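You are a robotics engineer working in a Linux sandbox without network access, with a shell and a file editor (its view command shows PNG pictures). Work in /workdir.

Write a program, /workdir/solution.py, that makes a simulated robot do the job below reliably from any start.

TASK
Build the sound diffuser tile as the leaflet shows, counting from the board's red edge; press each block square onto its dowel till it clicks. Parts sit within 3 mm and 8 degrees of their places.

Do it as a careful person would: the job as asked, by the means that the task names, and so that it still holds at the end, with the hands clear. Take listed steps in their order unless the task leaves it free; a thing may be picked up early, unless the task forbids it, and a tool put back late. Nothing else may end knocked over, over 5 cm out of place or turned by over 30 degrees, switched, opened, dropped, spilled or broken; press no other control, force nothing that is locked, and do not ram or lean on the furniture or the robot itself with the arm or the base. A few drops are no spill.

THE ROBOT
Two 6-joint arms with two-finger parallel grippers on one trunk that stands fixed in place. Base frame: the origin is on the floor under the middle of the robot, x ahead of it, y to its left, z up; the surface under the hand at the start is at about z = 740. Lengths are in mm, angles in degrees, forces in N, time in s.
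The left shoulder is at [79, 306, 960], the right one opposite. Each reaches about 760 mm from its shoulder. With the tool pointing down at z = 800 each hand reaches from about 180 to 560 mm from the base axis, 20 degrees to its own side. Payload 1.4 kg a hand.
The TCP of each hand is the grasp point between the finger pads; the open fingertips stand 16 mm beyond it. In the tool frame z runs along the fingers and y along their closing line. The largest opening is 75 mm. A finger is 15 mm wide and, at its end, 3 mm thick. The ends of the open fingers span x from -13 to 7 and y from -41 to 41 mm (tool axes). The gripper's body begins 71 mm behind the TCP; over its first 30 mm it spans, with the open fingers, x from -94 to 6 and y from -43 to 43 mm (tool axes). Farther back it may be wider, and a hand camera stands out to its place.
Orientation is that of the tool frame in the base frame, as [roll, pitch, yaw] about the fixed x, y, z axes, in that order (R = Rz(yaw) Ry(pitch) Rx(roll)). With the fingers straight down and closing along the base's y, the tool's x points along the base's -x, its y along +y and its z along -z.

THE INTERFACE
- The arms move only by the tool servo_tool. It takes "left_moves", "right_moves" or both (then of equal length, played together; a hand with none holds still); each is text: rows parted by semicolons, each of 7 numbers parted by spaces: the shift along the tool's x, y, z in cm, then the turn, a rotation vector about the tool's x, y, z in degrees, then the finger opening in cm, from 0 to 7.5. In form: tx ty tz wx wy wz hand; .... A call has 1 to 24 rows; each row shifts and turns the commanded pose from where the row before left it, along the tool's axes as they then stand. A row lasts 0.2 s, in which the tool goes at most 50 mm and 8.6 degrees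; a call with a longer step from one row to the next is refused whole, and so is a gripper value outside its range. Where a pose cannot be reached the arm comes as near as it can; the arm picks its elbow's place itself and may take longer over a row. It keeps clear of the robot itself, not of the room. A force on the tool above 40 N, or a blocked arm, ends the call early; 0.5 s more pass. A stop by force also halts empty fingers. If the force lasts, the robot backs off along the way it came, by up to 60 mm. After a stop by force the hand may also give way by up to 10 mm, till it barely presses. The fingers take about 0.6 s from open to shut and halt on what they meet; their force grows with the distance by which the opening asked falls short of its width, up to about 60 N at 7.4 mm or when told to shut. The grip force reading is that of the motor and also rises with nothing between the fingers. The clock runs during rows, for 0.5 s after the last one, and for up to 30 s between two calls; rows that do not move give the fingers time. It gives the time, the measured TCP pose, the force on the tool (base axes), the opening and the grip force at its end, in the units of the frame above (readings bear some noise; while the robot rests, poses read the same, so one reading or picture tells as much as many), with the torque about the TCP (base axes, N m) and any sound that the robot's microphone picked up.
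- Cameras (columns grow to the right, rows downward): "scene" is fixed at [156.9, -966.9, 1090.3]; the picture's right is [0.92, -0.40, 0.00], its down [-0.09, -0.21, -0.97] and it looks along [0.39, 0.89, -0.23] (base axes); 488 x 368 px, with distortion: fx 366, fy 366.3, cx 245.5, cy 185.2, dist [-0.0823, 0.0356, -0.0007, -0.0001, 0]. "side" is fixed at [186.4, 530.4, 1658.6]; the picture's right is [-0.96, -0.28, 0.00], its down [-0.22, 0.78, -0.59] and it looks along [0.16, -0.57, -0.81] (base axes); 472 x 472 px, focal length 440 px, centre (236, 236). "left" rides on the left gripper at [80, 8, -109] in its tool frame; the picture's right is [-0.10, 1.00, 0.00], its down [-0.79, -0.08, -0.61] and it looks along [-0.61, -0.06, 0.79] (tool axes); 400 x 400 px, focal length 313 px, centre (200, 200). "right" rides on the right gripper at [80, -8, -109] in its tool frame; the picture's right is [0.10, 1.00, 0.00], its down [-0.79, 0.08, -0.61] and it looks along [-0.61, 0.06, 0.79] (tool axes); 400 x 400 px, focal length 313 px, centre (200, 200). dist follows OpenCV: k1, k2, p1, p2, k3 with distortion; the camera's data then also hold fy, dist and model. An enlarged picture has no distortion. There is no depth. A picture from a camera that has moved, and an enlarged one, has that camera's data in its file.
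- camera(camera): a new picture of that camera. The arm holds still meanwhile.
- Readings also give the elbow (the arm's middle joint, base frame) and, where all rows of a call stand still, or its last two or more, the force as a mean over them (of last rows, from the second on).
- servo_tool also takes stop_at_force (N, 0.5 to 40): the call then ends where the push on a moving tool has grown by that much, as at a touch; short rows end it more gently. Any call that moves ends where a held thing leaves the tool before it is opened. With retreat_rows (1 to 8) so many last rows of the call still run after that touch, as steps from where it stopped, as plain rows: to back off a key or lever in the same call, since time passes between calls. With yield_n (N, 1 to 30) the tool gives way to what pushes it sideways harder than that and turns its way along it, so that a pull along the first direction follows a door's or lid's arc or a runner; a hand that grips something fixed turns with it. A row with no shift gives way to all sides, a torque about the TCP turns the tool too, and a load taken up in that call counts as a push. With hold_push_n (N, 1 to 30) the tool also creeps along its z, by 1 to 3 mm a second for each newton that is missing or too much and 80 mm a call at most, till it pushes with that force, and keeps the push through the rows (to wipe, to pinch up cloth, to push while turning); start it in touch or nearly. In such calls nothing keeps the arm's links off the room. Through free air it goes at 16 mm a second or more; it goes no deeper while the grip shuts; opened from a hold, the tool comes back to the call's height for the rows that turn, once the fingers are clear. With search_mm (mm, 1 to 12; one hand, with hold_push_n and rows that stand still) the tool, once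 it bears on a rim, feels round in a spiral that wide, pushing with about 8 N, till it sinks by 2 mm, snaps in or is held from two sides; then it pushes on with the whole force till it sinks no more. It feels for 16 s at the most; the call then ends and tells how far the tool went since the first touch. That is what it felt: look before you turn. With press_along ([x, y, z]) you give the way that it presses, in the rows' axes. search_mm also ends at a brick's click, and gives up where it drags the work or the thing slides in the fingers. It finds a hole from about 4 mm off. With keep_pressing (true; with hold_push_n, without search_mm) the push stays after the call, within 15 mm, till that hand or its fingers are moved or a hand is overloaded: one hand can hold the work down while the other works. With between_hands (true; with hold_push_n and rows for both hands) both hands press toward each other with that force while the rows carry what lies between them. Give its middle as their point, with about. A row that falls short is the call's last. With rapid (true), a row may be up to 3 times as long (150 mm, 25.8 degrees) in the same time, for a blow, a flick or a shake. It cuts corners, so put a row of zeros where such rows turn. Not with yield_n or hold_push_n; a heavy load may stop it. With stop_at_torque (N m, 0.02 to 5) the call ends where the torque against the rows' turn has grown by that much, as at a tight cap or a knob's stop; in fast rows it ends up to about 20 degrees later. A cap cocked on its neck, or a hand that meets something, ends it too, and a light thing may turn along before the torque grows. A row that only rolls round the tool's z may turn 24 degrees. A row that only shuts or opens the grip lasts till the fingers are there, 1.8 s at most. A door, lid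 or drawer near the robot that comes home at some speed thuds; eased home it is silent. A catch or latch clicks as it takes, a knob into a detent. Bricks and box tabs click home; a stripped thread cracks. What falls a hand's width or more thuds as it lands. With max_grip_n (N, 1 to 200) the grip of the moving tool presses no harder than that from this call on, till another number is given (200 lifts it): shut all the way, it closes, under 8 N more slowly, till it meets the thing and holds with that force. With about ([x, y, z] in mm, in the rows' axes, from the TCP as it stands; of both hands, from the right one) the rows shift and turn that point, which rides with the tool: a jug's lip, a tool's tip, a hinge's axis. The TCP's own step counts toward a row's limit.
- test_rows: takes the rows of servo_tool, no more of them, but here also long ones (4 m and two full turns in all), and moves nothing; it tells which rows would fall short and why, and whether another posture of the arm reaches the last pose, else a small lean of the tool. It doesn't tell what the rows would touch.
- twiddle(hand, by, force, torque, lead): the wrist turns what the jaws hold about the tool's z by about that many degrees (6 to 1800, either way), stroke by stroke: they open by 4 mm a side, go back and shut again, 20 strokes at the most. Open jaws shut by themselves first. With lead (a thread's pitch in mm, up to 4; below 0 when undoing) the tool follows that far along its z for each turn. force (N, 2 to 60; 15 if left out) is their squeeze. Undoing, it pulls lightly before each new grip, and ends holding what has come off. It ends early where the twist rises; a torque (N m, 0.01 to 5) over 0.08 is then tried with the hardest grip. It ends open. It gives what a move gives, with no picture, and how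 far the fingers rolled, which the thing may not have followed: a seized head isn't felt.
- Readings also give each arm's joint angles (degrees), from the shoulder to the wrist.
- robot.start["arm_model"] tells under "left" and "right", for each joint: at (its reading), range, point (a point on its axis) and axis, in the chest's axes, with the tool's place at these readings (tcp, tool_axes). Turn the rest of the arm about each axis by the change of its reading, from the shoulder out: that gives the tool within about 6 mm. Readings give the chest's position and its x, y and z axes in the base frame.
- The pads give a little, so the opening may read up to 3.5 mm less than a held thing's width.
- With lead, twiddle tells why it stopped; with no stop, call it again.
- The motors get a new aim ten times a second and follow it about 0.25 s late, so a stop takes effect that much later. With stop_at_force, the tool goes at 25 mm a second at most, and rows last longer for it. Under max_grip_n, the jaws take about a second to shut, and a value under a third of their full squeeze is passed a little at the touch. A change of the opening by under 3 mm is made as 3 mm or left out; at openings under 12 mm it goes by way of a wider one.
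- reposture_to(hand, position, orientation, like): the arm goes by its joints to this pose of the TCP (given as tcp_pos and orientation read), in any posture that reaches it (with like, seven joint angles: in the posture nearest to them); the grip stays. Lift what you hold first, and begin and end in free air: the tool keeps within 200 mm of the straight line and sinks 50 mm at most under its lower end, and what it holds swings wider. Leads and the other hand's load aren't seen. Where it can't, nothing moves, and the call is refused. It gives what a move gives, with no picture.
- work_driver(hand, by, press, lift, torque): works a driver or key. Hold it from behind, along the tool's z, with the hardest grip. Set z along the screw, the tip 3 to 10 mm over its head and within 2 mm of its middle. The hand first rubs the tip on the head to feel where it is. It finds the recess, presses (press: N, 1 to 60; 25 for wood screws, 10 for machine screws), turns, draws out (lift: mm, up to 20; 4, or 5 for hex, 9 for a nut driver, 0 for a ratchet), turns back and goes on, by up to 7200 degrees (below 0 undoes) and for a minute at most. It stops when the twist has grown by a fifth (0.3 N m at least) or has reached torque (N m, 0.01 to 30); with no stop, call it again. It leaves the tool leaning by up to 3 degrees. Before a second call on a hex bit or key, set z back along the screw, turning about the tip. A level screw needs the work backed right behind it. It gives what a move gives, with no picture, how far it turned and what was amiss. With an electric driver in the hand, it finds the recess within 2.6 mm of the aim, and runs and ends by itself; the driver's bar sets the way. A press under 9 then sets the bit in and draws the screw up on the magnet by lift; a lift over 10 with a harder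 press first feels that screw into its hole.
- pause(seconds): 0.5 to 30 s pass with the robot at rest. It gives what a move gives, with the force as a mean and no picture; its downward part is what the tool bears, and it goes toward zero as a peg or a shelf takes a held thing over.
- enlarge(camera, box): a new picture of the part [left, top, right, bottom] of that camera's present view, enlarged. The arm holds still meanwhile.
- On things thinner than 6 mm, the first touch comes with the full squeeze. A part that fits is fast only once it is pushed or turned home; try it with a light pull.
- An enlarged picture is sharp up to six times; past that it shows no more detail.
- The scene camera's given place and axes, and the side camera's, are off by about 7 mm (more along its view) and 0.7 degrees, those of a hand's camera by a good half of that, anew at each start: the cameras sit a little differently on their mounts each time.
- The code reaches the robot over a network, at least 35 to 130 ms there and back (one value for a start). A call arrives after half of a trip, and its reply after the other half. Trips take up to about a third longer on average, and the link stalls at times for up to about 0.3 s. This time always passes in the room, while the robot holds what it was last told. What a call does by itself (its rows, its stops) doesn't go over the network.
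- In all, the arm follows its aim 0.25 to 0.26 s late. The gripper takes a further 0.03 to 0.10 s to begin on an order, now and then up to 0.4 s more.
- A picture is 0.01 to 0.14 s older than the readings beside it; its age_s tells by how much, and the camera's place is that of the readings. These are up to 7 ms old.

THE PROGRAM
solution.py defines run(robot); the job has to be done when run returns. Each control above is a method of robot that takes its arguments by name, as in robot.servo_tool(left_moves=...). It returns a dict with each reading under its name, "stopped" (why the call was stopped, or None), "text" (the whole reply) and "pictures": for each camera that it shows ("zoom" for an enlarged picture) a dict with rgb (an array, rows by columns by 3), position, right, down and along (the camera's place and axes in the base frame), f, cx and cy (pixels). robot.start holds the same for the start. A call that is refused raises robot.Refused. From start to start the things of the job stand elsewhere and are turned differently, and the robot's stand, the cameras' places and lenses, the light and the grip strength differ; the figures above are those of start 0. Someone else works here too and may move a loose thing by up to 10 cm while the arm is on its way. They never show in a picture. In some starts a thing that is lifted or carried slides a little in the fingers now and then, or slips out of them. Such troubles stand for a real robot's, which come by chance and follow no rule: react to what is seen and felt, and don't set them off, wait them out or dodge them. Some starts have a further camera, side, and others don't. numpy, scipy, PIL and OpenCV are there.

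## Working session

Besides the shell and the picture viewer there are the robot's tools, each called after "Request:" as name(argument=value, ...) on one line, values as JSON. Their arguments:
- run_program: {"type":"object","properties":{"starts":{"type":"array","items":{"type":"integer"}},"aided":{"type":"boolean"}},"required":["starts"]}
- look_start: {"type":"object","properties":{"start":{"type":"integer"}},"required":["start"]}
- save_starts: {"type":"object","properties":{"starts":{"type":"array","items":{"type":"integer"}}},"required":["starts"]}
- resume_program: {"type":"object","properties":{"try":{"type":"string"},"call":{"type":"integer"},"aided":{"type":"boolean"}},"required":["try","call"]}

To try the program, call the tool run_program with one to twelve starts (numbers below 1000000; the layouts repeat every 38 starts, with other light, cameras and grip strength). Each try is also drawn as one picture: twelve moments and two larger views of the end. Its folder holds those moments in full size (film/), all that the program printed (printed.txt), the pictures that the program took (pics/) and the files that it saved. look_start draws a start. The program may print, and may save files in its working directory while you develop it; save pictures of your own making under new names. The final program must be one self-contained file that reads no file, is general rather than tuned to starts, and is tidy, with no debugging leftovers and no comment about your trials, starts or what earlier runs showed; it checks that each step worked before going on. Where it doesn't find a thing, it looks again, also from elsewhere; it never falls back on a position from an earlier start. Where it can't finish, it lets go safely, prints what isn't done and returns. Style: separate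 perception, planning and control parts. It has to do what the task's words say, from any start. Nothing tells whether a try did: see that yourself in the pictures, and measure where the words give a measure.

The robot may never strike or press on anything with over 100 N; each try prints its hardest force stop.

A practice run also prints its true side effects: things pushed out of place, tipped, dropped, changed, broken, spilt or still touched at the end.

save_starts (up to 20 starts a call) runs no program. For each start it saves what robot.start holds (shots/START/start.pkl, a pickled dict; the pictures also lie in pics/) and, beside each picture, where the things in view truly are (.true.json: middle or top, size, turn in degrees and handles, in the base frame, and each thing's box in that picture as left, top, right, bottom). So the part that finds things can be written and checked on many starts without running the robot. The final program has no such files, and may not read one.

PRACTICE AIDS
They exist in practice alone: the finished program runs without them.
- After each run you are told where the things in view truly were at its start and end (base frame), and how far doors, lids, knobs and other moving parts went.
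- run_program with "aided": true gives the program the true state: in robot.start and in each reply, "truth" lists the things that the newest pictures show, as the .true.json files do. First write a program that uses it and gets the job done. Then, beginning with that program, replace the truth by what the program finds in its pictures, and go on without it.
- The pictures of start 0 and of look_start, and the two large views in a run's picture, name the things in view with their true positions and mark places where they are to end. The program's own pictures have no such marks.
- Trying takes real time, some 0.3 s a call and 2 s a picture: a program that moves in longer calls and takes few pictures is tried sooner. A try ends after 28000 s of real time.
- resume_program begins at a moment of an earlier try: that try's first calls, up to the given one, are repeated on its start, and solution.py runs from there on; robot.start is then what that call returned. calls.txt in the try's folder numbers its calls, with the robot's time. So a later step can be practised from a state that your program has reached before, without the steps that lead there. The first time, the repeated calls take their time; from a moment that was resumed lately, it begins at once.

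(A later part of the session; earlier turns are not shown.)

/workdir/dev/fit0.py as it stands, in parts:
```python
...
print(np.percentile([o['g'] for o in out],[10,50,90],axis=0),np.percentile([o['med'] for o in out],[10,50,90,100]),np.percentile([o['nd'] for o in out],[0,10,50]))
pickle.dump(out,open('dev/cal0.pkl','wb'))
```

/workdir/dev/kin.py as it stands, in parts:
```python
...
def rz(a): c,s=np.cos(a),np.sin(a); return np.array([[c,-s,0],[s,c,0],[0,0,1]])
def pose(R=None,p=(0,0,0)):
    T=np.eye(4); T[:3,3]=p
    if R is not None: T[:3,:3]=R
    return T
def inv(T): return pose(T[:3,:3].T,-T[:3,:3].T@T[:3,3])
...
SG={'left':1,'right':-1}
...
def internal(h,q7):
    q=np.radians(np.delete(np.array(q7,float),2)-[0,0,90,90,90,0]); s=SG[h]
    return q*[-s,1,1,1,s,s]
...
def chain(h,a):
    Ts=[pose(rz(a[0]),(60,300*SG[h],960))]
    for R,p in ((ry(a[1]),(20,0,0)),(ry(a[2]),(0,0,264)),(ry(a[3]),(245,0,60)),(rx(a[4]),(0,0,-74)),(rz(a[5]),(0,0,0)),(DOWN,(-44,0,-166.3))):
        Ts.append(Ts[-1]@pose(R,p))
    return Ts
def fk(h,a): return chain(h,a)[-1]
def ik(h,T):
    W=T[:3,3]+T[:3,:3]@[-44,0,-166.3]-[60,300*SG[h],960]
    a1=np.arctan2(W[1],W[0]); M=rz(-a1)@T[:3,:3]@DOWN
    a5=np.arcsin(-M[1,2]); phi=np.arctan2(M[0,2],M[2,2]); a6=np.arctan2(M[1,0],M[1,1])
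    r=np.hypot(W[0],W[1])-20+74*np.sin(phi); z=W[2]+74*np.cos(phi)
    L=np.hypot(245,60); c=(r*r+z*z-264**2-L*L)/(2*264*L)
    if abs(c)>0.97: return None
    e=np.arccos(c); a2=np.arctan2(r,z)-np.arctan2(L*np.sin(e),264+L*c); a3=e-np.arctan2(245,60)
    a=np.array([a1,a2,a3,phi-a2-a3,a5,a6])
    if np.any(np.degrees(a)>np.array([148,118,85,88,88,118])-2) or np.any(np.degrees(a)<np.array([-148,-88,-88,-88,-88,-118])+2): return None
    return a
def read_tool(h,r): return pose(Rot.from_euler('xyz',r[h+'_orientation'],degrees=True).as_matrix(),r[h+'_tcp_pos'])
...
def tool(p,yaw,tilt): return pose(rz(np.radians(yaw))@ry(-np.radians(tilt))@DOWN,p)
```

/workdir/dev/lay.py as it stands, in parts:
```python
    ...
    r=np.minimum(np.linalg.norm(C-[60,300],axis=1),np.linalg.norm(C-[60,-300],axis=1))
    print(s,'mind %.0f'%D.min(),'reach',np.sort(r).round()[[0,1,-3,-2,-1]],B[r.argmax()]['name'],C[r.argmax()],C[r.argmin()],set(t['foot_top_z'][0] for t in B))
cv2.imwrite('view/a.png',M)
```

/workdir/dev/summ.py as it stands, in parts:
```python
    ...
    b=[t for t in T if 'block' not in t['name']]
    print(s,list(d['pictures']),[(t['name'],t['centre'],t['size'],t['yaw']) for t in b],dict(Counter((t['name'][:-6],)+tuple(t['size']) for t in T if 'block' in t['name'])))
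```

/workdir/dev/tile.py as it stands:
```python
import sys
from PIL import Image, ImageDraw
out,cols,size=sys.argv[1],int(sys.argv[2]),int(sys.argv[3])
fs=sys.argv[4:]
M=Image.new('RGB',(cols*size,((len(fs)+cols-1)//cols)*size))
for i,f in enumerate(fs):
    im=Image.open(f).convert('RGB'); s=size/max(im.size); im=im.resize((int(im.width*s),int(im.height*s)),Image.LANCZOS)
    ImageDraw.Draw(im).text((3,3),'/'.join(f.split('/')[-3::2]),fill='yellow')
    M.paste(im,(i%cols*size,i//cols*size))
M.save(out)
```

```bash
cd /workdir && cat > dev/cal2.py <<'E'
import sys,pickle,cv2; sys.path.insert(0,'dev')
from kin import *
from scipy.optimize import least_squares, minimize
np.set_printoptions(precision=2,suppress=True,linewidth=200)
O=pickle.load(open('dev/cal0.pkl','rb'))
def ex(v): return pose(Rot.from_rotvec(np.radians(v[3:6])).as_matrix(),v[:3])
def lg(T): return np.r_[T[:3,3],np.degrees(Rot.from_matrix(T[:3,:3]).as_rotvec())]
P=[]
N=42
for s in (0,1,4,6,11,23):
  for h in SG:
    L=[o for o in O if o['s']==s and o['h']==h]
    X=inv(L[0]['T'])@L[0]['Cr']
    for o in L: o['a']=ik(h,o['T']) if ik(h,o['T']) is not None else internal(h,o['q'])
    def res(v,pr=True):
        R=[]
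        for o in L:
            a=o['a']
            ch=chain(h,a); rad=np.array([np.cos(a[0]),np.sin(a[0]),0]); rr=[c[:3,3]@rad for c in ch]
            com=(ch[6]@[-44,0,-100,1])[:3]; rc=com@rad
            tq=np.array([0,(1.3*(rr[2]-rr[1])+1.2*(rr[3]-rr[1])+1*(rc-rr[1])),1.2*(rr[3]-rr[2])+(rc-rr[2]),rc-rr[3],np.cross(com-ch[4][:3,3],[0,0,-1])@ch[4][:3,0],0])/100
            d=v[:6]+v[12:18]*tq+v[24:30]*np.sin(a)+v[30:36]*np.tanh(tq*10)+v[36:42]*(np.cos(a)-1)
            Bs=pose(None,ch[0][:3,3])
            T=Bs@ex(v[18:24])@inv(Bs)@fk(h,a+np.radians(d))@ex(v[6:12])
            R.append(lg(inv(T)@o['C']@inv(X)))
        R=np.array(R)
        return np.r_[(R/[.5,.5,.5,.15,.15,.15]).ravel(),v/sig] if pr else R
    sig=np.r_[[3]*6,[4,4,4,2,2,2],[.3]*6,[9,9,9,.5,.5,.5],[.3]*18]
    r=least_squares(res,np.zeros(N),loss='soft_l1')
    e=np.abs(res(r.x,False)[:,:3]).max(1); L=[o for o,x in zip(L,e) if x<5]
    r=least_squares(res,r.x); R0=res(r.x,False).ravel()
    J=np.array([(R0-res(r.x+1e-4*np.eye(N)[i],False).ravel())/1e-4 for i in range(N)]).T
    P.append((J,R0+J@r.x))
grp=np.r_[0,1,1,1,2,3, 4,4,4,5,5,5, 6,6,7,8,9,9, 10,11,12,13,13,14, 15,15,15,16,16,16, 17,17,17,18,18,18, 19,19,19,19,19,19]
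names='q1 q234 q5 q6 mt mr sag2 sag3 sag4 sag5 bx by bz btilt byaw sin123 sin456 bl123 bl456 cos nt nr'.split()
def nll(p):
    s=np.exp(p);t=0
    for J,y in P:
        K=(J*s[grp]**2)@J.T+np.diag(np.tile(np.repeat(s[-2:]**2,3),len(y)//6)); t+=y@np.linalg.solve(K,y)+np.linalg.slogdet(K)[1]
    return t
r=minimize(nll,np.zeros(22)-.5,method='L-BFGS-B',bounds=[(-6,4)]*22); print(dict(zip(names,np.exp(r.x).round(3).tolist())))
s=np.exp(r.x)
for J,y in P:
    K=(J*s[grp]**2)@J.T+np.diag(np.tile(np.repeat(s[-2:]**2,3),len(y)//6)); v=(J*s[grp]**2).T@np.linalg.solve(K,y); print(len(y)//6,v[:12],v[13:17],v[18:24],v[33:35])
E
python3 dev/cal2.py
```

```text
{'q1': 0.363, 'q234': 1.279, 'q5': 1.614, 'q6': 2.034, 'mt': 3.259, 'mr': 0.215, 'sag2': 0.002, 'sag3': 0.002, 'sag4': 0.002, 'sag5': 0.009, 'bx': 9.378, 'by': 2.566, 'bz': 0.018, 'btilt': 0.57, 'byaw': 0.46, 'sin123': 0.002, 'sin456': 0.047, 'bl123': 0.006, 'bl456': 0.137, 'cos': 0.006, 'nt': 0.471, 'nr': 0.086}
10 [-0.23  0.1   0.31 -0.95  2.37 -2.14 -1.17  0.2   2.51 -0.05  0.05  0.02] [0. 0. 0. 0.] [-3.35 -3.71 -0.    0.42 -0.41 -0.37] [-0.01  0.14]
9 [ 0.02  0.64  0.29  2.12  0.65  2.39 -1.81  0.99  7.84  0.12 -0.58 -0.03] [-0.  0.  0. -0.] [ 9.9  -1.15 -0.   -0.15 -0.69  0.03] [ 0.15 -0.05]
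9 [ 0.19  0.1   0.72  2.47 -1.86  1.27 -1.63  1.64  2.08  0.15  0.12 -0.02] [-0.  0.  0.  0.] [11.69  3.36  0.    0.66 -0.34  0.31] [0.09 0.07]
9 [ 0.31 -0.07  0.35 -1.7  -1.55  1.51 -1.33 -1.42  2.97  0.08 -0.17 -0.01] [ 0.  0.  0. -0.] [-4.17 -0.64 -0.   -0.5  -0.44  0.49] [ 0.11 -0.05]
10 [ 0.08  0.19  0.44 -2.33 -0.92  1.4   0.66 -0.34 -6.05 -0.02  0.07 -0.01] [0. 0. 0. 0.] [-7.5   2.64  0.    0.73 -0.62  0.13] [-0.02  0.01]
6 [-0.07 -0.1   0.06  1.32 -0.06 -0.76 -2.86  2.75  0.88 -0.01 -0.09 -0.  ] [0. 0. 0. 0.] [ 5.02  0.7   0.   -0.42  0.03 -0.12] [0.18 0.01]
10 [ 0.17  0.74 -0.52 -3.63 -1.8  -2.42  5.   -2.44 -3.17 -0.11  0.    0.04] [ 0. -0.  0.  0.] [-18.13   2.66  -0.     0.29  -0.72   0.27] [0.04 0.19]
9 [-0.14  0.19 -0.34 -2.    1.23  0.15 -1.7  -3.44 -2.55 -0.11 -0.06  0.01] [ 0. -0.  0. -0.] [-10.08  -2.22   0.    -0.54  -0.25  -0.23] [0.08 0.06]
8 [ 0.52  0.6   0.31  1.59 -3.29  1.51  4.79 -2.59 -6.26 -0.4   0.02 -0.01] [0. 0. 0. 0.] [ 4.16  2.45  0.    0.35 -0.68  0.84] [0.02 0.18]
10 [-0.11 -0.76  0.58  1.24  0.55  0.48 -6.    1.46  5.01 -0.59 -0.09 -0.01] [ 0.  0.  0. -0.] [ 6.57  0.55  0.   -0.62  0.22 -0.17] [0.25 0.04]
9 [ 0.04 -0.64  0.35  2.   -1.2  -3.21  3.04  0.33  2.95 -0.08 -0.14  0.03] [ 0. -0.  0. -0.] [9.75 2.24 0.   0.87 0.17 0.06] [ 0.02 -0.02]
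10 [-0.19  0.06 -0.04 -2.15  1.01  3.65 -1.24 -0.68 -2.51 -0.03  0.08 -0.04] [ 0.  0.  0. -0.] [-10.53   2.52   0.    -0.54  -0.23  -0.31] [-0.02  0.03]
```

```bash
cd /workdir && python3 - <<'E'
s=open('dev/cal2.py').read()
s=s.replace("N=42","N=49")
s=s.replace("            R.append(lg(","""            w=v[42]*ch[3][:3,1]+v[43]*ch[4][:3,0]+v[44]*ch[5][:3,2]
            T[:3,:3]=Rot.from_rotvec(np.radians(w)).as_matrix()@T[:3,:3]
            T[:3,3]+=v[46]*rad+v[47]*np.cross([0,0,1],rad)
            Bb=pose(None,o['truth'][0]['centre']); T=Bb@ex([0,0,0,0,0,v[45]])@inv(Bb)@T
            T[:3,3]+=v[48]*(T[:3,3]-Bb[:3,3])/100
            R.append(lg(""")
s=s.replace("[.3]*18]","[.3]*25]").replace("19,19,19,19,19,19]","19,19,19,19,19,19,20,21,22,23,24,25,26]").replace("cos nt","cos o4 o5 o6 bdyaw rad tan scale nt").replace("zeros(22)","zeros(29)").replace("v[33:35])","v[33:35],v[42:])").replace("; print(dict","; print(r.fun,dict").replace("v[13:17],","")
open('dev/cal3.py','w').write(s)
E
python3 dev/cal3.py
```

```text
Traceback (most recent call last):
ValueError: operands could not be broadcast together with remapped shapes [original->remapped]: (22,)  and requested shape (29,)

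The above exception was the direct cause of the following exception:

Traceback (most recent call last):
  File "/workdir/dev/cal3.py", line 46, in <module>
    r=minimize(nll,np.zeros(29)-.5,method='L-BFGS-B',bounds=[(-6,4)]*22); print(r.fun,dict(zip(names,np.exp(r.x).round(3).tolist())))
ValueError: The number of bounds is not compatible with the length of `x0`.
```

```bash
cd /workdir && sed -i 's/\]\*22/]*29/' dev/cal3.py && python3 dev/cal3.py; sed -i 's/; print(dict/; print(r.fun,dict/' dev/cal2.py; python3 dev/cal2.py | head -1 | cut -c1-30
```

```text
-492.60052839499906 {'q1': 0.37, 'q234': 1.265, 'q5': 1.606, 'q6': 2.027, 'mt': 2.811, 'mr': 0.215, 'sag2': 0.002, 'sag3': 0.002, 'sag4': 0.002, 'sag5': 0.006, 'bx': 9.425, 'by': 2.322, 'bz': 0.016, 'btilt': 0.564, 'byaw': 0.461, 'sin123': 0.002, 'sin456': 0.046, 'bl123': 0.004, 'bl456': 0.138, 'cos': 0.003, 'o4': 0.008, 'o5': 0.002, 'o6': 0.013, 'bdyaw': 0.004, 'rad': 1.417, 'tan': 0.005, 'scale': 0.843, 'nt': 0.468, 'nr': 0.086}
10 [-0.24  0.11  0.3  -0.93  2.37 -2.13 -1.02  0.13  1.94 -0.05  0.05  0.02] [-3.42 -3.34  0.    0.41 -0.42 -0.37] [-0.01  0.15] [ 0.    0.   -0.    0.    0.28 -0.   -0.34]
9 [ 0.02  0.67  0.29  2.08  0.67  2.39 -1.3   1.01  5.71  0.12 -0.58 -0.03] [10.3  -1.11 -0.   -0.18 -0.69  0.03] [ 0.15 -0.05] [ 0.   -0.    0.    0.   -0.61 -0.   -0.99]
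9 [ 0.2   0.15  0.73  2.43 -1.86  1.26 -1.5   1.66  1.26  0.15  0.12 -0.02] [11.9   3.03  0.    0.66 -0.35  0.31] [0.09 0.07] [ 0.   -0.    0.   -0.   -0.55  0.   -0.31]
9 [ 0.31 -0.04  0.33 -1.7  -1.56  1.52 -1.17 -1.43  2.28  0.08 -0.17 -0.01] [-4.08 -0.54 -0.   -0.49 -0.44  0.49] [ 0.11 -0.05] [-0.    0.    0.    0.   -0.19 -0.   -0.36]
10 [ 0.07  0.19  0.39 -2.28 -0.91  1.42  0.39 -0.36 -4.06 -0.03  0.06 -0.01] [-6.66  2.02  0.    0.73 -0.62  0.11] [-0.02  0.01] [-0.   -0.    0.   -0.   -0.87  0.    0.92]
6 [-0.07 -0.12  0.11  1.29 -0.06 -0.78 -3.01  2.76  1.62 -0.01 -0.1  -0.  ] [ 5.34  0.73  0.   -0.41  0.03 -0.11] [0.18 0.01] [ 0.   -0.    0.   -0.   -0.19 -0.    0.47]
10 [ 0.18  0.67 -0.43 -3.64 -1.82 -2.43  4.67 -2.34 -1.54 -0.1   0.    0.04] [-17.88   2.42  -0.     0.3   -0.75   0.28] [0.04 0.2 ] [-0.   -0.   -0.   -0.   -0.07 -0.    0.73]
9 [-0.15  0.25 -0.36 -2.    1.21  0.15 -1.82 -3.44 -1.75 -0.11 -0.07  0.01] [-9.   -1.31  0.   -0.5  -0.27 -0.23] [0.08 0.08] [-0.    0.   -0.    0.   -1.44 -0.    0.49]
8 [ 0.54  0.59  0.32  1.59 -3.23  1.47  4.16 -2.45 -4.36 -0.4   0.02 -0.01] [ 3.86  2.05  0.    0.3  -0.63  0.84] [0.02 0.19] [ 0.   -0.    0.    0.    0.07  0.    0.95]
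10 [-0.1  -0.69  0.56  1.2   0.55  0.47 -5.81  1.45  3.94 -0.59 -0.09 -0.01] [ 7.19  0.72 -0.   -0.61  0.21 -0.16] [0.25 0.05] [-0.    0.    0.   -0.   -0.86 -0.   -0.46]
9 [ 0.03 -0.54  0.33  1.96 -1.17 -3.2   3.    0.33  2.75 -0.08 -0.14  0.03] [11.05  1.52  0.    0.84  0.16  0.05] [ 0.02 -0.01] [ 0.    0.   -0.   -0.   -1.61  0.    0.11]
10 [-0.19  0.05 -0.04 -2.14  1.01  3.63 -1.41 -0.66 -1.58 -0.02  0.08 -0.04] [-10.16   2.52   0.    -0.54  -0.22  -0.29] [-0.02  0.03] [ 0.   -0.    0.   -0.   -0.27  0.    0.43]
-489.58551623796933 {'q1': 0.3
```

```bash
cd /workdir && cat >> dev/kin.py <<'E'
def ex(v): v=np.asarray(v,float); return pose(Rot.from_rotvec(np.radians(v[3:6])).as_matrix(),v[:3])
def lg(T): return np.r_[T[:3,3],np.degrees(Rot.from_matrix(T[:3,:3]).as_rotvec())]
E
cat > solution.py <<'E'
import sys,pickle,time; sys.path.insert(0,'/workdir/dev')
from kin import *
np.set_printoptions(precision=1,suppress=True,linewidth=200)
h='right'
off=np.radians([0.02,0.64,0.29,2.12+.15,0.65,2.39]); Bs=pose(None,(60,-300,960)); Bm=Bs@ex([9.9,-1.15,0,-0.15,-0.69,0.03])@inv(Bs)
def true(Tr): return Bm@fk(h,ik(h,Tr)+off)
def reading(T): return fk(h,ik(h,inv(Bm)@T)-off)
def run(robot):
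    tr=robot.start['truth']; B=pose(rz(np.radians(-87)),(497,-151,760)); log=[]
    S={}
    def rep(T):
        T=reading(T); S['cmd']=T
        S['r']=robot.reposture_to(hand=h,position=list(T[:3,3]),orientation=list(Rot.from_matrix(T[:3,:3]).as_euler('xyz',degrees=True)))
    def go(T,w,step=20,tag='',**kw):
        G=reading(T); d=lg(inv(S['cmd'])@G); n=int(max(1,np.ceil(np.linalg.norm(d[:3])/step),np.ceil(np.linalg.norm(d[3:])/6)))
        rows=[lg(inv(ex(d*i/n))@ex(d*(i+1)/n)) for i in range(n)]
        r=robot.servo_tool(right_moves=';'.join(' '.join('%.4f'%x for x in [*v[:3]/10,*v[3:],w/10]) for v in rows),**kw); S['cmd']=G; S['r']=r
        show(tag,T)
    def show(tag,T):
        r=S['r']; M=read_tool(h,r); X=true(M)
        extra=[l for l in r['text'].split('\n') if not l.startswith(('left','right_','chest','clock','right joints'))]
        print(tag,r['clock'],'err',X[:3,3]-T[:3,3],lg(X@inv(T))[3:],'z%.1f'%X[2,3],'dq',np.degrees(ik(h,M)-ik(h,S['cmd'])).round(2).tolist(),'F',r[h+'_contact_force'],r[h+'_grip_width'],r[h+'_gripper_force'],extra)
    def pic(tag,near=None):
        p=robot.camera(camera=h); X=true(read_tool(h,S['r']))
        log.append(dict(h=h,tag=tag,r=S['r'],pic=p['pictures'][h],truth=p['truth']))
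        b=min([t for t in p['truth'] if 'block' in t['name']],key=lambda t:np.linalg.norm(t['centre'][:2]-X[:2,3]))
        print('  pic',tag,b['centre'],b['yaw'],b['tilt'],b['foot_top_z'],[(t['centre'],t['yaw']) for t in p['truth'] if 'board' in t['name']])
    rep(tool((300,-250,950),0,15))
    for (x,y,yaw,H),cell,offs,mode in (((353,-192,-11,30),(20,-60),(0,0),'steps'),((367,-326,-2,30),(60,-20),(0,3),'steps'),((348,-54,10,55),(-20,-60),(0,0),'push'),((385,-440,10,105),(60,-60),(0,0),'search')):
        tilt=20
        g=np.array([x,y,740+H-3.])
        go(tool([x,y,930],yaw,tilt),75,40,'above')
        go(tool(g+[0,0,40],yaw,tilt),60,20,'pre'); pic('pre')
        go(tool(g,yaw,tilt),60,10,'at')
        go(tool(g,yaw,tilt),0,10,'close'); pic('closed')
        go(tool(g+[0,0,130],yaw,tilt),0,25,'lift')
        c=(B@[*cell,H-3,1])[:3]; print('CELL',c); c[:2]+=offs
        go(tool(c+[0,0,110],3,tilt),0,30,'over'); pic('over')
        go(tool(c+[0,0,40],3,tilt),0,15,'hover'); pic('hover')
        go(tool(c+[0,0,16],3,tilt),0,8,'hover')
        if mode=='steps':
            for dz in (12,8,4,0,-4,-8,-12,-16,-22,-28):
                go(tool(c+[0,0,dz],3,tilt),0,4,f'dz{dz}')
                if dz in(8,0,-8): pic('x')
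                if 'click' in S['r']['text'] or S['r']['stopped']: break
        else:
            T=tool(c,3,tilt)
            S['r']=robot.servo_tool(right_moves=';'.join(['0 0 0 0 0 0 0']*12),hold_push_n=24,press_along=list(-T[2,:3]),**({'search_mm':4} if mode=='search' else {})); show(mode,T)
            S['cmd']=read_tool(h,S['r']); dz=0
        pic('pressed')
        go(tool(c,3,tilt),0,8,'relax')
        go(tool(c,3,tilt),50,8,'open')
        go(tool(c+[0,0,70],3,tilt),50,20,'up'); pic('after')
        rep(tool(c+[0,0,90],3,tilt))
    pickle.dump(dict(log=log,truth=tr),open('log.pkl','wb'))
E
```

```text
(no output)
```

Request:
run_program(starts=[0], aided=true)

```text
start 0: the program crashed; ended at 35 s after 35 calls; force stops 0; side effects: none; picture: runs/007_start0/film.png
truly, at the start (base frame, mm): dowel board middle [497.0, -151.0, 756.0], turned -87.0 degrees; purple block middle [517.0, 137.0, 780.0], turned 21.0 degrees; beige block middle [607.0, 126.0, 755.0], turned -48.0 degrees; grey block middle [385.0, -440.0, 792.0], turned 100.0 degrees; orange block middle [763.0, -428.0, 767.0], turned -39.0 degrees; beige block middle [367.0, -326.0, 755.0], turned -92.0 degrees; grey block middle [355.0, 53.0, 792.0], turned 56.0 degrees; orange block middle [348.0, -54.0, 767.0], turned 100.0 degrees; purple block middle [453.0, -378.0, 780.0], turned -151.0 degrees; orange block middle [432.0, 34.0, 767.0], turned -122.0 degrees; purple block middle [586.0, 30.0, 780.0], turned 105.0 degrees; beige block middle [353.0, -192.0, 755.0], turned 79.0 degrees; grey block middle [575.0, -377.0, 792.0], turned -7.0 degrees; orange block middle [495.0, -297.0, 767.0], turned -114.0 degrees; beige block middle [432.0, -296.0, 755.0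], turned 102.0 degrees; grey block middle [520.0, 44.0, 792.0], turned 172.0 degrees
truly, at the end (base frame, mm): dowel board middle [497.0, -151.0, 756.0], turned -87.0 degrees; purple block middle [517.0, 137.0, 780.0], turned 21.0 degrees; beige block middle [607.0, 126.0, 755.0], turned -48.0 degrees; grey block middle [385.0, -440.0, 792.0], turned 100.0 degrees; orange block middle [763.0, -428.0, 767.0], turned -39.0 degrees; beige block middle [367.0, -326.0, 755.0], turned -92.0 degrees; grey block middle [355.0, 53.0, 792.0], turned 56.0 degrees; orange block middle [348.0, -54.0, 767.0], turned 100.0 degrees; purple block middle [453.0, -378.0, 780.0], turned -151.0 degrees; orange block middle [432.0, 34.0, 767.0], turned -122.0 degrees; purple block middle [586.0, 30.0, 780.0], turned 105.0 degrees; beige block middle [439.0, -174.0, 776.0], turned 93.0 degrees; grey block middle [575.0, -377.0, 792.0], turned -7.0 degrees; orange block middle [495.0, -297.0, 767.0], turned -114.0 degrees; beige block middle [432.0, -296.0, 755.0], turned 102.0 degrees; grey block middle [520.0, 44.0, 792.0], turned 172.0 degrees
 ] [-0.1 -0.4  0.2] z789.0 dq [0.18, -0.84, -0.28, 0.79, -0.24, 0.12] F [-1.8, -1.7, 4.8] 37.2 60.5 []
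dz-8 21.5 err [ 1.4 -0.2  9.6] [-0.1 -0.4  0. ] z788.6 dq [-0.04, -1.35, -0.46, 1.46, -0.14, 0.14] F [-2.0, -1.3, 6.4] 37.2 59.8 []
  pic x [438.0, -174.0, 776.0] 93.0 0 [761.0, 791.0] [([497.0, -151.0, 756.0], -87.0)]
dz-12 22.7 err [ 1.6 -0.1 13.2] [-0.1 -0.5  0.1] z788.2 dq [-0.02, -1.89, -0.59, 2.03, -0.18, 0.14] F [-2.0, -1.8, 9.8] 37.2 59.5 []
dz-16 23.8 err [ 1.6  0.1 16.8] [-0.1 -0.5  0.2] z787.8 dq [0.01, -2.41, -0.77, 2.73, -0.16, 0.2] F [-3.6, -2.0, 13.0] 37.2 60.2 []
dz-22 24.8 err [ 1.5  0.3 22.2] [-0.1 -0.5  0.2] z787.2 dq [0.04, -3.23, -0.99, 3.76, -0.17, 0.17] F [-6.0, -2.5, 15.4] 37.2 60.2 []
dz-28 25.9 err [ 1.4  0.5 27.5] [-0.1 -0.5  0.2] z786.5 dq [0.1, -4.04, -1.2, 4.81, -0.25, 0.21] F [-6.0, -1.7, 18.7] 37.2 59.7 []
  pic pressed [439.0, -174.0, 776.0] 93.0 1 [761.0, 791.0] [([497.0, -151.0, 756.0], -87.0)]
relax 27.5 err [1.5 0.1 2.6] [-0.1 -0.4  0.1] z789.6 dq [0.05, -0.31, -0.17, 0.15, -0.23, 0.15] F [-0.3, 0.9, 3.0] 37.2 59.6 []
open 28.5 err [1.5 0.2 2.5] [-0.1 -0.4  0.1] z789.5 dq [0.06, -0.29, -0.18, 0.14, -0.24, 0.14] F [0.4, 0.1, 0.6] 50.1 0.0 []
up 30.0 err [-2.  -0.  -6.5] [-0.4  0.5  0.2] z850.5 dq [0.2, 0.72, 0.5, -0.6, -0.22, 0.07] F [-1.2, -2.0, -2.1] 50.1 0.0 []
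  pic after [439.0, -174.0, 776.0] 93.0 0 [761.0, 791.0] [([497.0, -151.0, 756.0], -87.0)]
above 32.6 err [ 0.2  0.3 -1.9] [-0.2 -0.3  0.3] z928.1 dq [0.16, -0.17, 0.66, -0.82, -0.13, 0.14] F [3.8, -0.1, 0.1] 75.0 0.0 []
pre 34.7 err [ 0.9 -1.4  1.8] [-0.2 -0.1  0.2] z808.8 dq [-0.16, -0.21, -0.27, 0.36, -0.05, 0.35] F [2.9, -0.1, 1.6] 60.0 0.1 []
  pic pre [367.0, -326.0, 755.0] -92.0 0 [740.0, 770.0] [([497.0, -151.0, 756.0], -87.0)]
Traceback (most recent call last):
  File "solution.py", line 34, in run
    go(tool(g,yaw,tilt),60,10,'at')
    ~~^^^^^^^^^^^^^^^^^^^^^^^^^^^^^
  File "solution.py", line 15, in go
    G=reading(T); d=lg(inv(S['cmd'])@G); n=int(max(1,np.ceil(np.linalg.norm(d[:3])/step),np.ceil(np.linalg.norm(d[3:])/6)))
  File "solution.py", line 7, in reading
    def reading(T): return fk(h,ik(h,inv(Bm)@T)-off)
                                ~~~~~~~~~~~~~~~^~~~
TypeError: unsupported operand type(s) for -: 'NoneType' and 'float'
```

```bash
cd /workdir && head -22 runs/007_start0/printed.txt | cut -c1-170; python3 dev/tile.py view/a.png 4 400 $(ls runs/007_start0/pics/*right.png | tail -n +2 | head -8)
```

```text
above 2.8 err [-1.9 -1.3 -0.3] [0.  0.2 0.1] z929.7 dq [-0.16, -0.32, 0.36, 0.12, 0.17, 0.22] F [-2.5, -1.1, -2.2] 75.0 0.1 []
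pre 4.8 err [-0.3  0.3  0.9] [ 0.2 -0.   0.1] z807.9 dq [-0.04, -0.26, 0.08, 0.05, 0.22, 0.08] F [-0.6, -0.3, 0.9] 60.0 0.0 []
  pic pre [353.0, -192.0, 755.0] 79.0 0 [740.0, 770.0] [([497.0, -151.0, 756.0], -87.0)]
at 6.6 err [ 1.2 -0.   2.5] [ 0.2 -0.   0. ] z769.5 dq [-0.22, -0.4, -0.25, 0.5, 0.25, 0.16] F [-0.6, 1.2, 1.5] 60.0 0.0 []
close 8.2 err [0.8 0.1 1.6] [ 0.3 -0.3  0. ] z768.6 dq [-0.13, -0.38, 0.11, -0.09, 0.19, 0.12] F [0.3, -0.1, 0.5] 37.2 59.9 []
  pic closed [353.0, -191.0, 755.0] 79.0 0 [740.0, 770.0] [([497.0, -151.0, 756.0], -87.0)]
lift 10.2 err [-3.  -0.9 -3.5] [-0.1  0.7  0. ] z893.5 dq [-0.04, 0.16, 0.59, -0.12, 0.19, 0.0] F [-0.2, 0.2, -2.2] 37.2 60.0 []
CELL [ 438.1 -174.1  787. ]
over 11.4 err [-0.7  1.2 -0.5] [-0.1 -0.4 -0.3] z896.5 dq [0.32, -0.3, 0.58, -0.57, -0.39, -0.48] F [-5.3, -1.0, -1.1] 37.2 60.0 []
  pic over [435.0, -172.0, 883.0] 93.0 0 [868.0, 898.0] [([497.0, -151.0, 756.0], -87.0)]
hover 13.2 err [-0.1  1.4  0.6] [ 0.  -0.1  0.1] z827.6 dq [0.21, -0.06, -0.05, 0.02, -0.04, -0.12] F [0.5, 0.5, 0.1] 37.2 60.0 []
  pic hover [436.0, -171.0, 814.0] 93.0 0 [799.0, 829.0] [([497.0, -151.0, 756.0], -87.0)]
hover 14.8 err [0.1 1.  1.7] [ 0.  -0.2  0.1] z804.7 dq [0.15, -0.26, -0.03, 0.11, -0.06, -0.06] F [-0.2, 0.3, 0.9] 37.2 60.0 []
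dz12 16.0 err [-0.3  0.7  1.5] [ 0.  -0.1  0.1] z800.5 dq [0.11, -0.27, 0.01, 0.16, -0.01, -0.04] F [0.1, -0.1, 0.8] 37.2 59.9 []
dz8 17.0 err [0.5 0.5 4.4] [ 0.  -0.2  0.1] z799.4 dq [0.05, -0.59, -0.26, 0.65, -0.02, 0.03] F [0.3, 0.2, 1.2] 37.2 59.9 []
  pic x [437.0, -172.0, 786.0] 93.0 0 [771.0, 801.0] [([497.0, -151.0, 756.0], -87.0)]
dz4 18.2 err [ 1.1 -0.6  2.8] [-0.1 -0.3  0. ] z793.8 dq [-0.04, -0.38, -0.14, 0.29, -0.21, 0.12] F [0.6, 1.1, 0.9] 37.2 60.4 []
dz0 19.3 err [1.1 0.2 2.8] [-0.1 -0.3  0.1] z789.8 dq [0.06, -0.33, -0.2, 0.29, -0.21, 0.12] F [-0.5, -0.2, 1.8] 37.2 59.8 []
  pic x [438.0, -174.0, 776.0] 93.0 1 [761.0, 791.0] [([497.0, -151.0, 756.0], -87.0)]
dz-4 20.5 err [0.9 0.8 6. ] [-0.1 -0.4  0.2] z789.0 dq [0.18, -0.84, -0.28, 0.79, -0.24, 0.12] F [-1.8, -1.7, 4.8] 37.2 60.5 []
dz-8 21.5 err [ 1.4 -0.2  9.6] [-0.1 -0.4  0. ] z788.6 dq [-0.04, -1.35, -0.46, 1.46, -0.14, 0.14] F [-2.0, -1.3, 6.4] 37.2 59.8 []
  pic x [438.0, -174.0, 776.0] 93.0 0 [761.0, 791.0] [([497.0, -151.0, 756.0], -87.0)]
```

View /workdir/view/a.png

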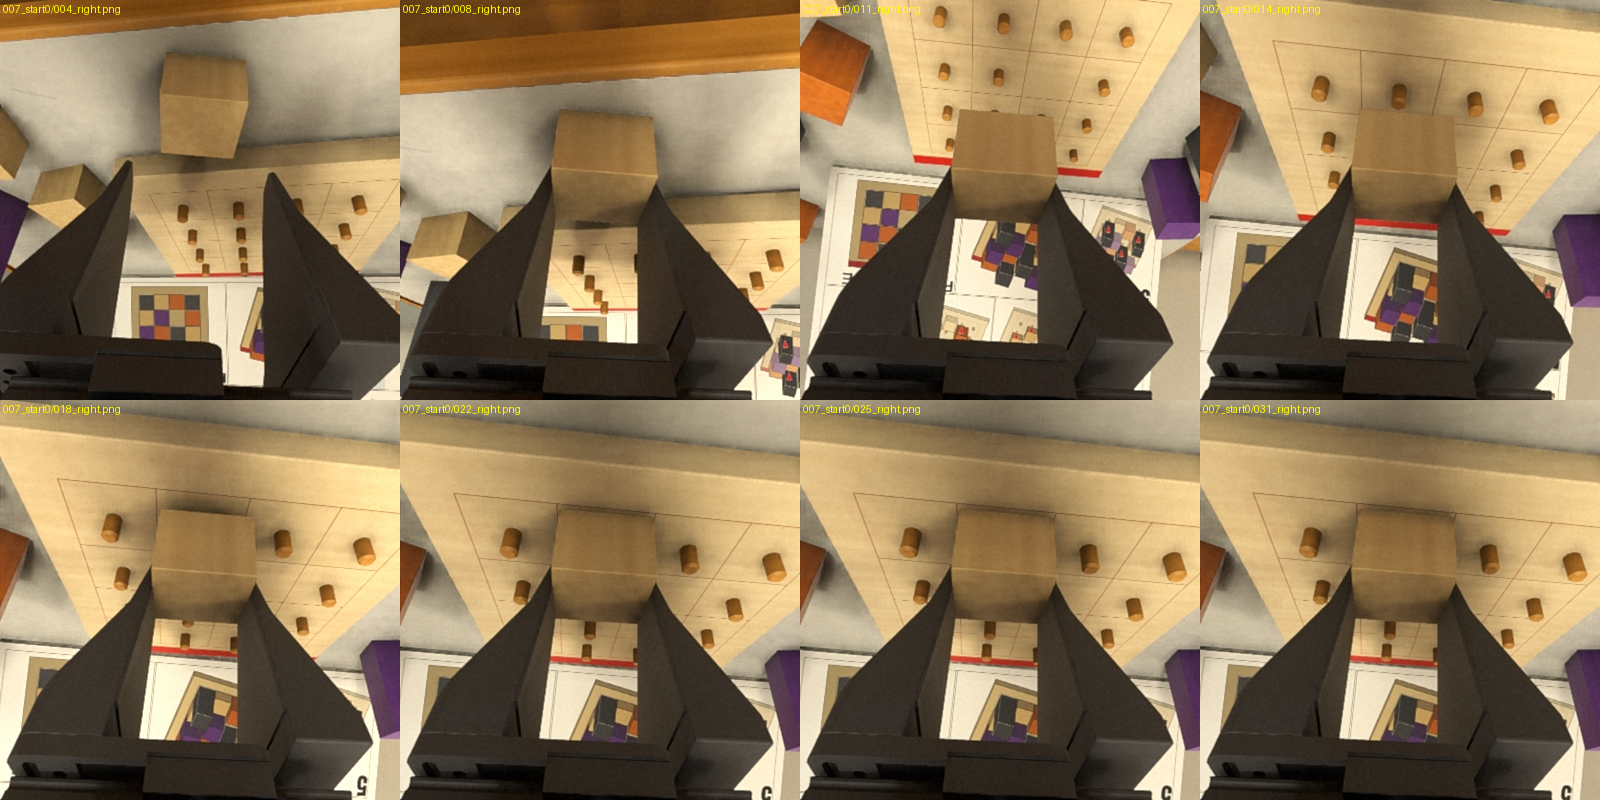

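```bash
cd /workdir && sed -i 's/\[148,118,85,88,88,118\]/[148,118,85,-2,88,118]/; s/\[-148,-88,-88,-88,-88,-118\]/[-148,-88,-88,-178,-88,-118]/' dev/kin.py && sed -i 's/for dz in (12,8,4,0,-4,-8,-12,-16,-22,-28)/for dz in (8,0,-10,-20,-28,-33,-38,-43,-48,-53)/; s/if dz in(8,0,-8)/if dz in(0,)/; s/hold_push_n=24/hold_push_n=30/' solution.py
```

```text
(no output)
```

Request:
run_program(starts=[0], aided=true)

```text
start 0: the program ran to its end; ended at 109 s after 97 calls; force stops 0; side effects: none; picture: runs/008_start0/film.png
truly, at the start (base frame, mm): dowel board middle [497.0, -151.0, 756.0], turned -87.0 degrees; purple block middle [517.0, 137.0, 780.0], turned 21.0 degrees; beige block middle [607.0, 126.0, 755.0], turned -48.0 degrees; grey block middle [385.0, -440.0, 792.0], turned 100.0 degrees; orange block middle [763.0, -428.0, 767.0], turned -39.0 degrees; beige block middle [367.0, -326.0, 755.0], turned -92.0 degrees; grey block middle [355.0, 53.0, 792.0], turned 56.0 degrees; orange block middle [348.0, -54.0, 767.0], turned 100.0 degrees; purple block middle [453.0, -378.0, 780.0], turned -151.0 degrees; orange block middle [432.0, 34.0, 767.0], turned -122.0 degrees; purple block middle [586.0, 30.0, 780.0], turned 105.0 degrees; beige block middle [353.0, -192.0, 755.0], turned 79.0 degrees; grey block middle [575.0, -377.0, 792.0], turned -7.0 degrees; orange block middle [495.0, -297.0, 767.0], turned -114.0 degrees; beige block middle [432.0, -296.0, 755.0], turned 102.0 degrees; grey block middle [520.0, 44.0, 792.0], turned 172.0 degrees
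truly, at the end (base frame, mm): dowel board middle [498.0, -151.0, 756.0], turned -87.0 degrees; purple block middle [517.0, 137.0, 780.0], turned 21.0 degrees; beige block middle [607.0, 126.0, 755.0], turned -48.0 degrees; grey block middle [441.0, -214.0, 813.0], turned 93.0 degrees; orange block middle [763.0, -428.0, 767.0], turned -39.0 degrees; beige block middle [481.0, -212.0, 775.0], turned -87.0 degrees; grey block middle [355.0, 53.0, 792.0], turned 56.0 degrees; orange block middle [437.0, -134.0, 789.0], turned 94.0 degrees; purple block middle [453.0, -378.0, 780.0], turned -151.0 degrees; orange block middle [432.0, 34.0, 767.0], turned -122.0 degrees; purple block middle [586.0, 30.0, 780.0], turned 105.0 degrees; beige block middle [439.0, -174.0, 775.0], turned 93.0 degrees; grey block middle [575.0, -377.0, 792.0], turned -7.0 degrees; orange block middle [495.0, -297.0, 767.0], turned -114.0 degrees; beige block middle [432.0, -296.0, 755.0], turned 102.0 degrees; grey block middle [520.0, 44.0, 792.0], turned 172.0 degrees
3  0. ] z841.9 dq [-0.22, 3.43, 4.34, -4.73, 1.26, -0.11] F [-0.3, -1.4, -2.2] 50.1 0.0 []
  pic after [437.0, -134.0, 789.0] 94.0 0 [761.0, 816.0] [([498.0, -151.0, 756.0], -87.0)]
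above 87.5 err [ 0.2 -1.4 -0.9] [-0.2 -0.1  0.1] z929.1 dq [-0.15, 0.1, 0.11, -0.3, -0.07, 0.24] F [-3.0, 1.5, -2.4] 75.0 0.2 []
pre 88.8 err [ 1.9 -2.   2.6] [-0.3 -0.4  0.1] z884.6 dq [-0.11, -0.08, -0.47, 0.1, -0.07, 0.22] F [1.5, -1.1, 0.2] 60.0 0.0 []
  pic pre [385.0, -440.0, 792.0] 100.0 0 [740.0, 845.0] [([498.0, -151.0, 756.0], -87.0)]
at 90.6 err [-0.3 -2.5  1.5] [-0.3 -0.4 -0.1] z843.5 dq [-0.34, -0.38, 0.17, -0.23, -0.05, 0.25] F [-3.4, 2.0, 1.0] 60.0 0.0 []
close 91.8 err [-0.4 -0.9  0.9] [-0.3 -0.2  0. ] z842.9 dq [-0.09, -0.3, 0.2, -0.14, -0.12, 0.15] F [-1.3, -0.2, -0.3] 37.2 59.9 []
  pic closed [385.0, -440.0, 793.0] 99.0 1 [740.0, 845.0] [([498.0, -151.0, 756.0], -87.0)]
lift 93.8 err [-4.4  0.4 -6. ] [ 0.4  1.2 -0.1] z966.0 dq [-0.17, 0.33, 0.83, 0.13, -0.17, 0.06] F [0.0, 0.6, -3.2] 37.2 59.7 []
CELL [ 440.2 -214.1  862. ]
over 96.1 err [-1.4 -2.7 -0.8] [0.1 0.2 0.3] z971.2 dq [-0.46, -0.35, 0.62, -0.19, 0.4, 0.63] F [-4.2, -1.9, -3.4] 37.2 60.3 []
  pic over [439.0, -217.0, 922.0] 93.0 1 [870.0, 975.0] [([498.0, -151.0, 756.0], -87.0)]
hover 97.9 err [-0.1 -1.7  0.9] [0.2 0.2 0.3] z902.9 dq [-0.39, -0.08, -0.12, 0.26, 0.47, 0.57] F [0.7, 0.2, 0.7] 37.2 59.6 []
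  pic hover [441.0, -216.0, 854.0] 93.0 1 [801.0, 907.0] [([498.0, -151.0, 756.0], -87.0)]
hover 99.5 err [-0.4 -1.7  1.3] [0.2 0.2 0.3] z879.3 dq [-0.38, -0.2, -0.04, 0.31, 0.47, 0.56] F [0.3, -0.5, 0.1] 37.2 59.3 []
search 104.7 err [-0.5 -0.1 -1.4] [0.2 0.8 0.3] z860.6 dq [-0.17, 1.9, 1.56, -2.79, 0.52, 0.32] F [-0.1, -0.3, -1.5] 37.2 60.2 ['the right tool went since the first touch: [-1.2, 1.0, -11.7]', 'heard: snap', 'stopped in row 12 (right hand): it sank and bears again, or is held from two sides; the commanded pose is now the measured one']
  pic pressed [441.0, -214.0, 813.0] 93.0 0 [760.0, 865.0] [([498.0, -151.0, 756.0], -87.0)]
relax 105.7 err [-0.6 -0.  -1.2] [0.2 0.6 0.3] z860.8 dq [-0.15, 0.36, -0.28, 0.38, 0.46, 0.31] F [2.9, 0.6, 1.0] 37.2 60.0 []
open 106.7 err [-0.5  0.2 -1.9] [0.2 0.3 0.1] z860.1 dq [-0.09, 0.3, -0.0, -0.01, 0.32, 0.08] F [1.1, 0.7, 0.1] 50.4 0.0 []
up 108.2 err [ 0.8 -0.1 -6.4] [0.1 0.6 0.1] z925.6 dq [-0.16, 0.93, 0.18, -0.51, 0.32, 0.13] F [-1.9, -0.5, -2.4] 50.4 0.1 []
  pic after [441.0, -214.0, 813.0] 93.0 0 [760.0, 865.0] [([498.0, -151.0, 756.0], -87.0)]
```

```bash
cd /workdir && grep -v -E "^(above|pre |at |close|lift|over|open|up )|pic (pre |closed|over)" runs/008_start0/printed.txt | cut -c1-330 | head -48
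```

```text
CELL [ 438.1 -174.1  787. ]
hover 12.8 err [0.2 2.3 0.6] [ 0.  -0.4  0.1] z827.6 dq [0.37, -0.15, 0.13, -0.33, -0.2, -0.23] F [2.1, 0.7, 1.8] 37.2 60.5 []
  pic hover [438.0, -172.0, 814.0] 93.0 0 [799.0, 829.0] [([497.0, -151.0, 756.0], -87.0)]
hover 14.4 err [0.6 2.2 1.5] [ 0.  -0.4  0.1] z804.5 dq [0.33, -0.21, -0.01, -0.14, -0.19, -0.2] F [3.8, 0.3, -0.3] 37.2 59.6 []
dz8 15.6 err [ 0.9 -0.4  3.5] [-0.1 -0.4 -0.2] z798.5 dq [-0.01, -0.55, -0.02, 0.24, -0.23, -0.07] F [1.1, -0.7, 2.7] 37.2 59.9 []
dz0 16.9 err [ 0.5 -0.2  2.5] [-0.3 -0.4 -0.1] z789.5 dq [0.12, -0.45, 0.07, 0.1, -0.43, -0.11] F [-2.5, -0.5, 3.6] 37.2 59.9 []
  pic x [438.0, -174.0, 776.0] 93.0 1 [761.0, 792.0] [([497.0, -151.0, 756.0], -87.0)]
dz-10 18.3 err [ 0.9 -0.2 12.1] [-0.2 -0.5 -0.1] z789.1 dq [0.07, -1.82, -0.4, 1.81, -0.35, -0.04] F [-2.1, -0.6, 6.9] 37.2 59.7 []
dz-20 19.5 err [ 0.8  0.1 20.9] [-0.2 -0.6  0. ] z787.9 dq [0.11, -3.18, -0.67, 3.35, -0.36, 0.02] F [-4.4, -1.7, 14.4] 37.2 60.2 []
dz-28 20.8 err [ 1.  -0.1 28.2] [-0.2 -0.6  0. ] z787.2 dq [0.07, -4.28, -0.97, 4.74, -0.34, 0.07] F [-4.7, -1.4, 18.0] 37.2 60.0 []
dz-33 21.8 err [ 0.8 -0.4 31.8] [-0.2 -0.5 -0. ] z785.8 dq [0.05, -4.84, -1.12, 5.58, -0.4, 0.06] F [-8.0, -2.3, 21.4] 37.2 59.9 ['heard: snap']
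dz-38 22.9 err [ 0.8 -0.3 36.4] [-0.1 -0.4  0. ] z785.4 dq [-0.03, -5.56, -1.29, 6.49, -0.15, 0.14] F [-8.9, -3.2, 24.2] 37.2 60.1 []
dz-43 23.9 err [ 0.8 -0.1 40.7] [-0.1 -0.4 -0.1] z784.7 dq [-0.0, -6.25, -1.39, 7.3, -0.19, 0.02] F [-10.0, -3.5, 26.4] 37.2 59.7 []
dz-48 25.0 err [ 0.6  0.4 44.8] [-0.1 -0.3  0. ] z783.8 dq [0.05, -6.88, -1.54, 8.17, -0.15, 0.05] F [-11.9, -3.9, 29.8] 37.2 60.2 []
dz-53 26.0 err [-0.7 -0.1 46.8] [-0.2  0.1 -0. ] z780.8 dq [0.06, -7.25, -1.6, 9.04, -0.22, -0.02] F [-11.0, -4.3, 32.1] 37.2 60.2 []
  pic pressed [438.0, -174.0, 775.0] 93.0 0 [760.0, 790.0] [([497.0, -151.0, 756.0], -87.0)]
relax 28.2 err [ 0.9 -0.   1.4] [ 0.  -0.3 -0. ] z788.4 dq [-0.02, -0.23, 0.03, -0.08, -0.06, 0.02] F [-2.5, -1.1, 1.3] 37.2 59.7 []
  pic after [438.0, -174.0, 775.0] 93.0 0 [760.0, 790.0] [([497.0, -151.0, 756.0], -87.0)]
CELL [ 480.2 -212.   787. ]
hover 44.0 err [-0.9 -1.6  1.9] [ 0.2 -0.2  0.2] z828.9 dq [-0.24, -0.63, 0.59, -0.26, 0.23, 0.36] F [-2.2, 0.3, 1.6] 37.2 60.2 []
  pic hover [477.0, -210.0, 816.0] -87.0 0 [801.0, 831.0] [([497.0, -151.0, 756.0], -87.0)]
hover 45.6 err [ 0.4 -0.3  1.8] [-0.  -0.3  0.2] z804.8 dq [-0.02, -0.32, 0.1, -0.03, -0.01, 0.24] F [-1.0, -0.8, 1.3] 37.2 60.0 []
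dz8 46.9 err [ 1.6 -1.   4.4] [-0.3 -0.4  0.1] z799.4 dq [-0.03, -0.48, -0.32, 0.51, -0.32, 0.26] F [-1.3, -0.6, 1.0] 37.2 59.9 []
dz0 48.1 err [ 2.8 -1.7 10.7] [-0.6 -0.7  0. ] z797.7 dq [-0.02, -1.23, -0.7, 1.41, -0.68, 0.27] F [0.9, -0.6, 5.3] 37.2 60.1 []
  pic x [481.0, -211.0, 785.0] -87.0 1 [770.0, 800.0] [([497.0, -151.0, 756.0], -87.0)]
dz-10 49.5 err [ 2.9 -1.9 19.8] [-0.6 -0.7  0. ] z796.8 dq [-0.06, -2.4, -1.19, 3.07, -0.67, 0.31] F [-2.3, -1.0, 10.0] 37.2 60.0 []
dz-20 50.8 err [ 2.8 -1.1 29.1] [-0.6 -0.7  0.1] z796.1 dq [0.04, -3.64, -1.62, 4.74, -0.67, 0.31] F [-3.6, -2.2, 16.9] 37.2 59.9 []
dz-28 52.0 err [ 2.8 -1.2 36.6] [-0.6 -0.8  0.1] z795.6 dq [0.04, -4.75, -1.76, 5.89, -0.69, 0.31] F [-2.2, -1.7, 18.7] 37.2 59.4 []
dz-33 53.1 err [ 2.8 -1.7 40.7] [-0.6 -0.8  0.1] z794.7 dq [-0.04, -5.38, -1.82, 6.57, -0.66, 0.39] F [-6.5, -2.4, 23.0] 37.2 60.0 []
dz-38 54.1 err [ 2.8 -1.8 35. ] [-0.6 -0.7  0. ] z784.0 dq [-0.05, -4.7, -1.47, 5.65, -0.67, 0.3] F [-6.5, -2.3, 20.6] 37.2 60.1 ['heard: snap']
dz-43 55.2 err [ 2.8 -1.9 39.7] [-0.6 -0.7  0. ] z783.7 dq [-0.07, -5.4, -1.56, 6.44, -0.66, 0.32] F [-6.7, -2.1, 21.8] 37.2 59.7 []
dz-48 56.2 err [ 3.1 -1.8 44.1] [-0.6 -0.7  0.1] z783.1 dq [-0.08, -6.02, -1.72, 7.2, -0.62, 0.42] F [-8.2, -2.2, 25.0] 37.2 59.6 []
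dz-53 57.3 err [ 3.3 -1.8 48.7] [-0.7 -0.7  0.2] z782.7 dq [-0.05, -6.69, -1.82, 8.0, -0.69, 0.48] F [-8.9, -3.1, 27.9] 37.2 60.0 []
  pic pressed [481.0, -212.0, 775.0] -87.0 0 [760.0, 790.0] [([498.0, -151.0, 756.0], -87.0)]
relax 59.5 err [ 3.1 -2.   0.3] [-0.5 -0.9  0.2] z787.3 dq [-0.09, -0.06, 0.19, -0.89, -0.52, 0.54] F [-0.1, -0.9, 0.6] 37.2 59.4 []
  pic after [481.0, -212.0, 775.0] -87.0 0 [760.0, 790.0] [([498.0, -151.0, 756.0], -87.0)]
CELL [ 436.  -134.2  812. ]
hover 75.3 err [0.2 0.4 2.9] [-0.3  0.   0.1] z854.9 dq [0.14, -0.06, -0.66, 0.88, -0.24, 0.01] F [-0.4, 0.0, -0.2] 36.9 60.5 []
  pic hover [433.0, -133.0, 829.0] 93.0 0 [802.0, 857.0] [([498.0, -151.0, 756.0], -87.0)]
hover 77.0 err [0.4 0.4 1.6] [-0.3 -0.1  0.1] z829.6 dq [0.14, -0.02, -0.39, 0.49, -0.28, 0.02] F [-1.3, -0.2, 0.6] 36.9 60.2 []
push 80.0 err [16.2  3.1 -2.4] [-0.4 -3.4  0.3] z809.6 dq [0.16, 3.04, 0.68, -6.7, -1.61, 0.73] F [-3.1, -1.6, 19.5] 36.9 60.2 []
  pic pressed [445.0, -133.0, 793.0] 94.0 18 [761.0, 825.0] [([498.0, -151.0, 756.0], -87.0)]
relax 81.5 err [15.5  2.3 -2.2] [ 0.7 -3.6 -0.2] z809.8 dq [-0.27, 0.64, 0.35, -4.56, -0.82, 0.32] F [-4.4, -1.9, 14.4] 36.9 60.0 []
  pic after [437.0, -134.0, 789.0] 94.0 0 [761.0, 816.0] [([498.0, -151.0, 756.0], -87.0)]
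CELL [ 440.2 -214.1  862. ]
hover 97.9 err [-0.1 -1.7  0.9] [0.2 0.2 0.3] z902.9 dq [-0.39, -0.08, -0.12, 0.26, 0.47, 0.57] F [0.7, 0.2, 0.7] 37.2 59.6 []
  pic hover [441.0, -216.0, 854.0] 93.0 1 [801.0, 907.0] [([498.0, -151.0, 756.0], -87.0)]
hover 99.5 err [-0.4 -1.7  1.3] [0.2 0.2 0.3] z879.3 dq [-0.38, -0.2, -0.04, 0.31, 0.47, 0.56] F [0.3, -0.5, 0.1] 37.2 59.3 []
```

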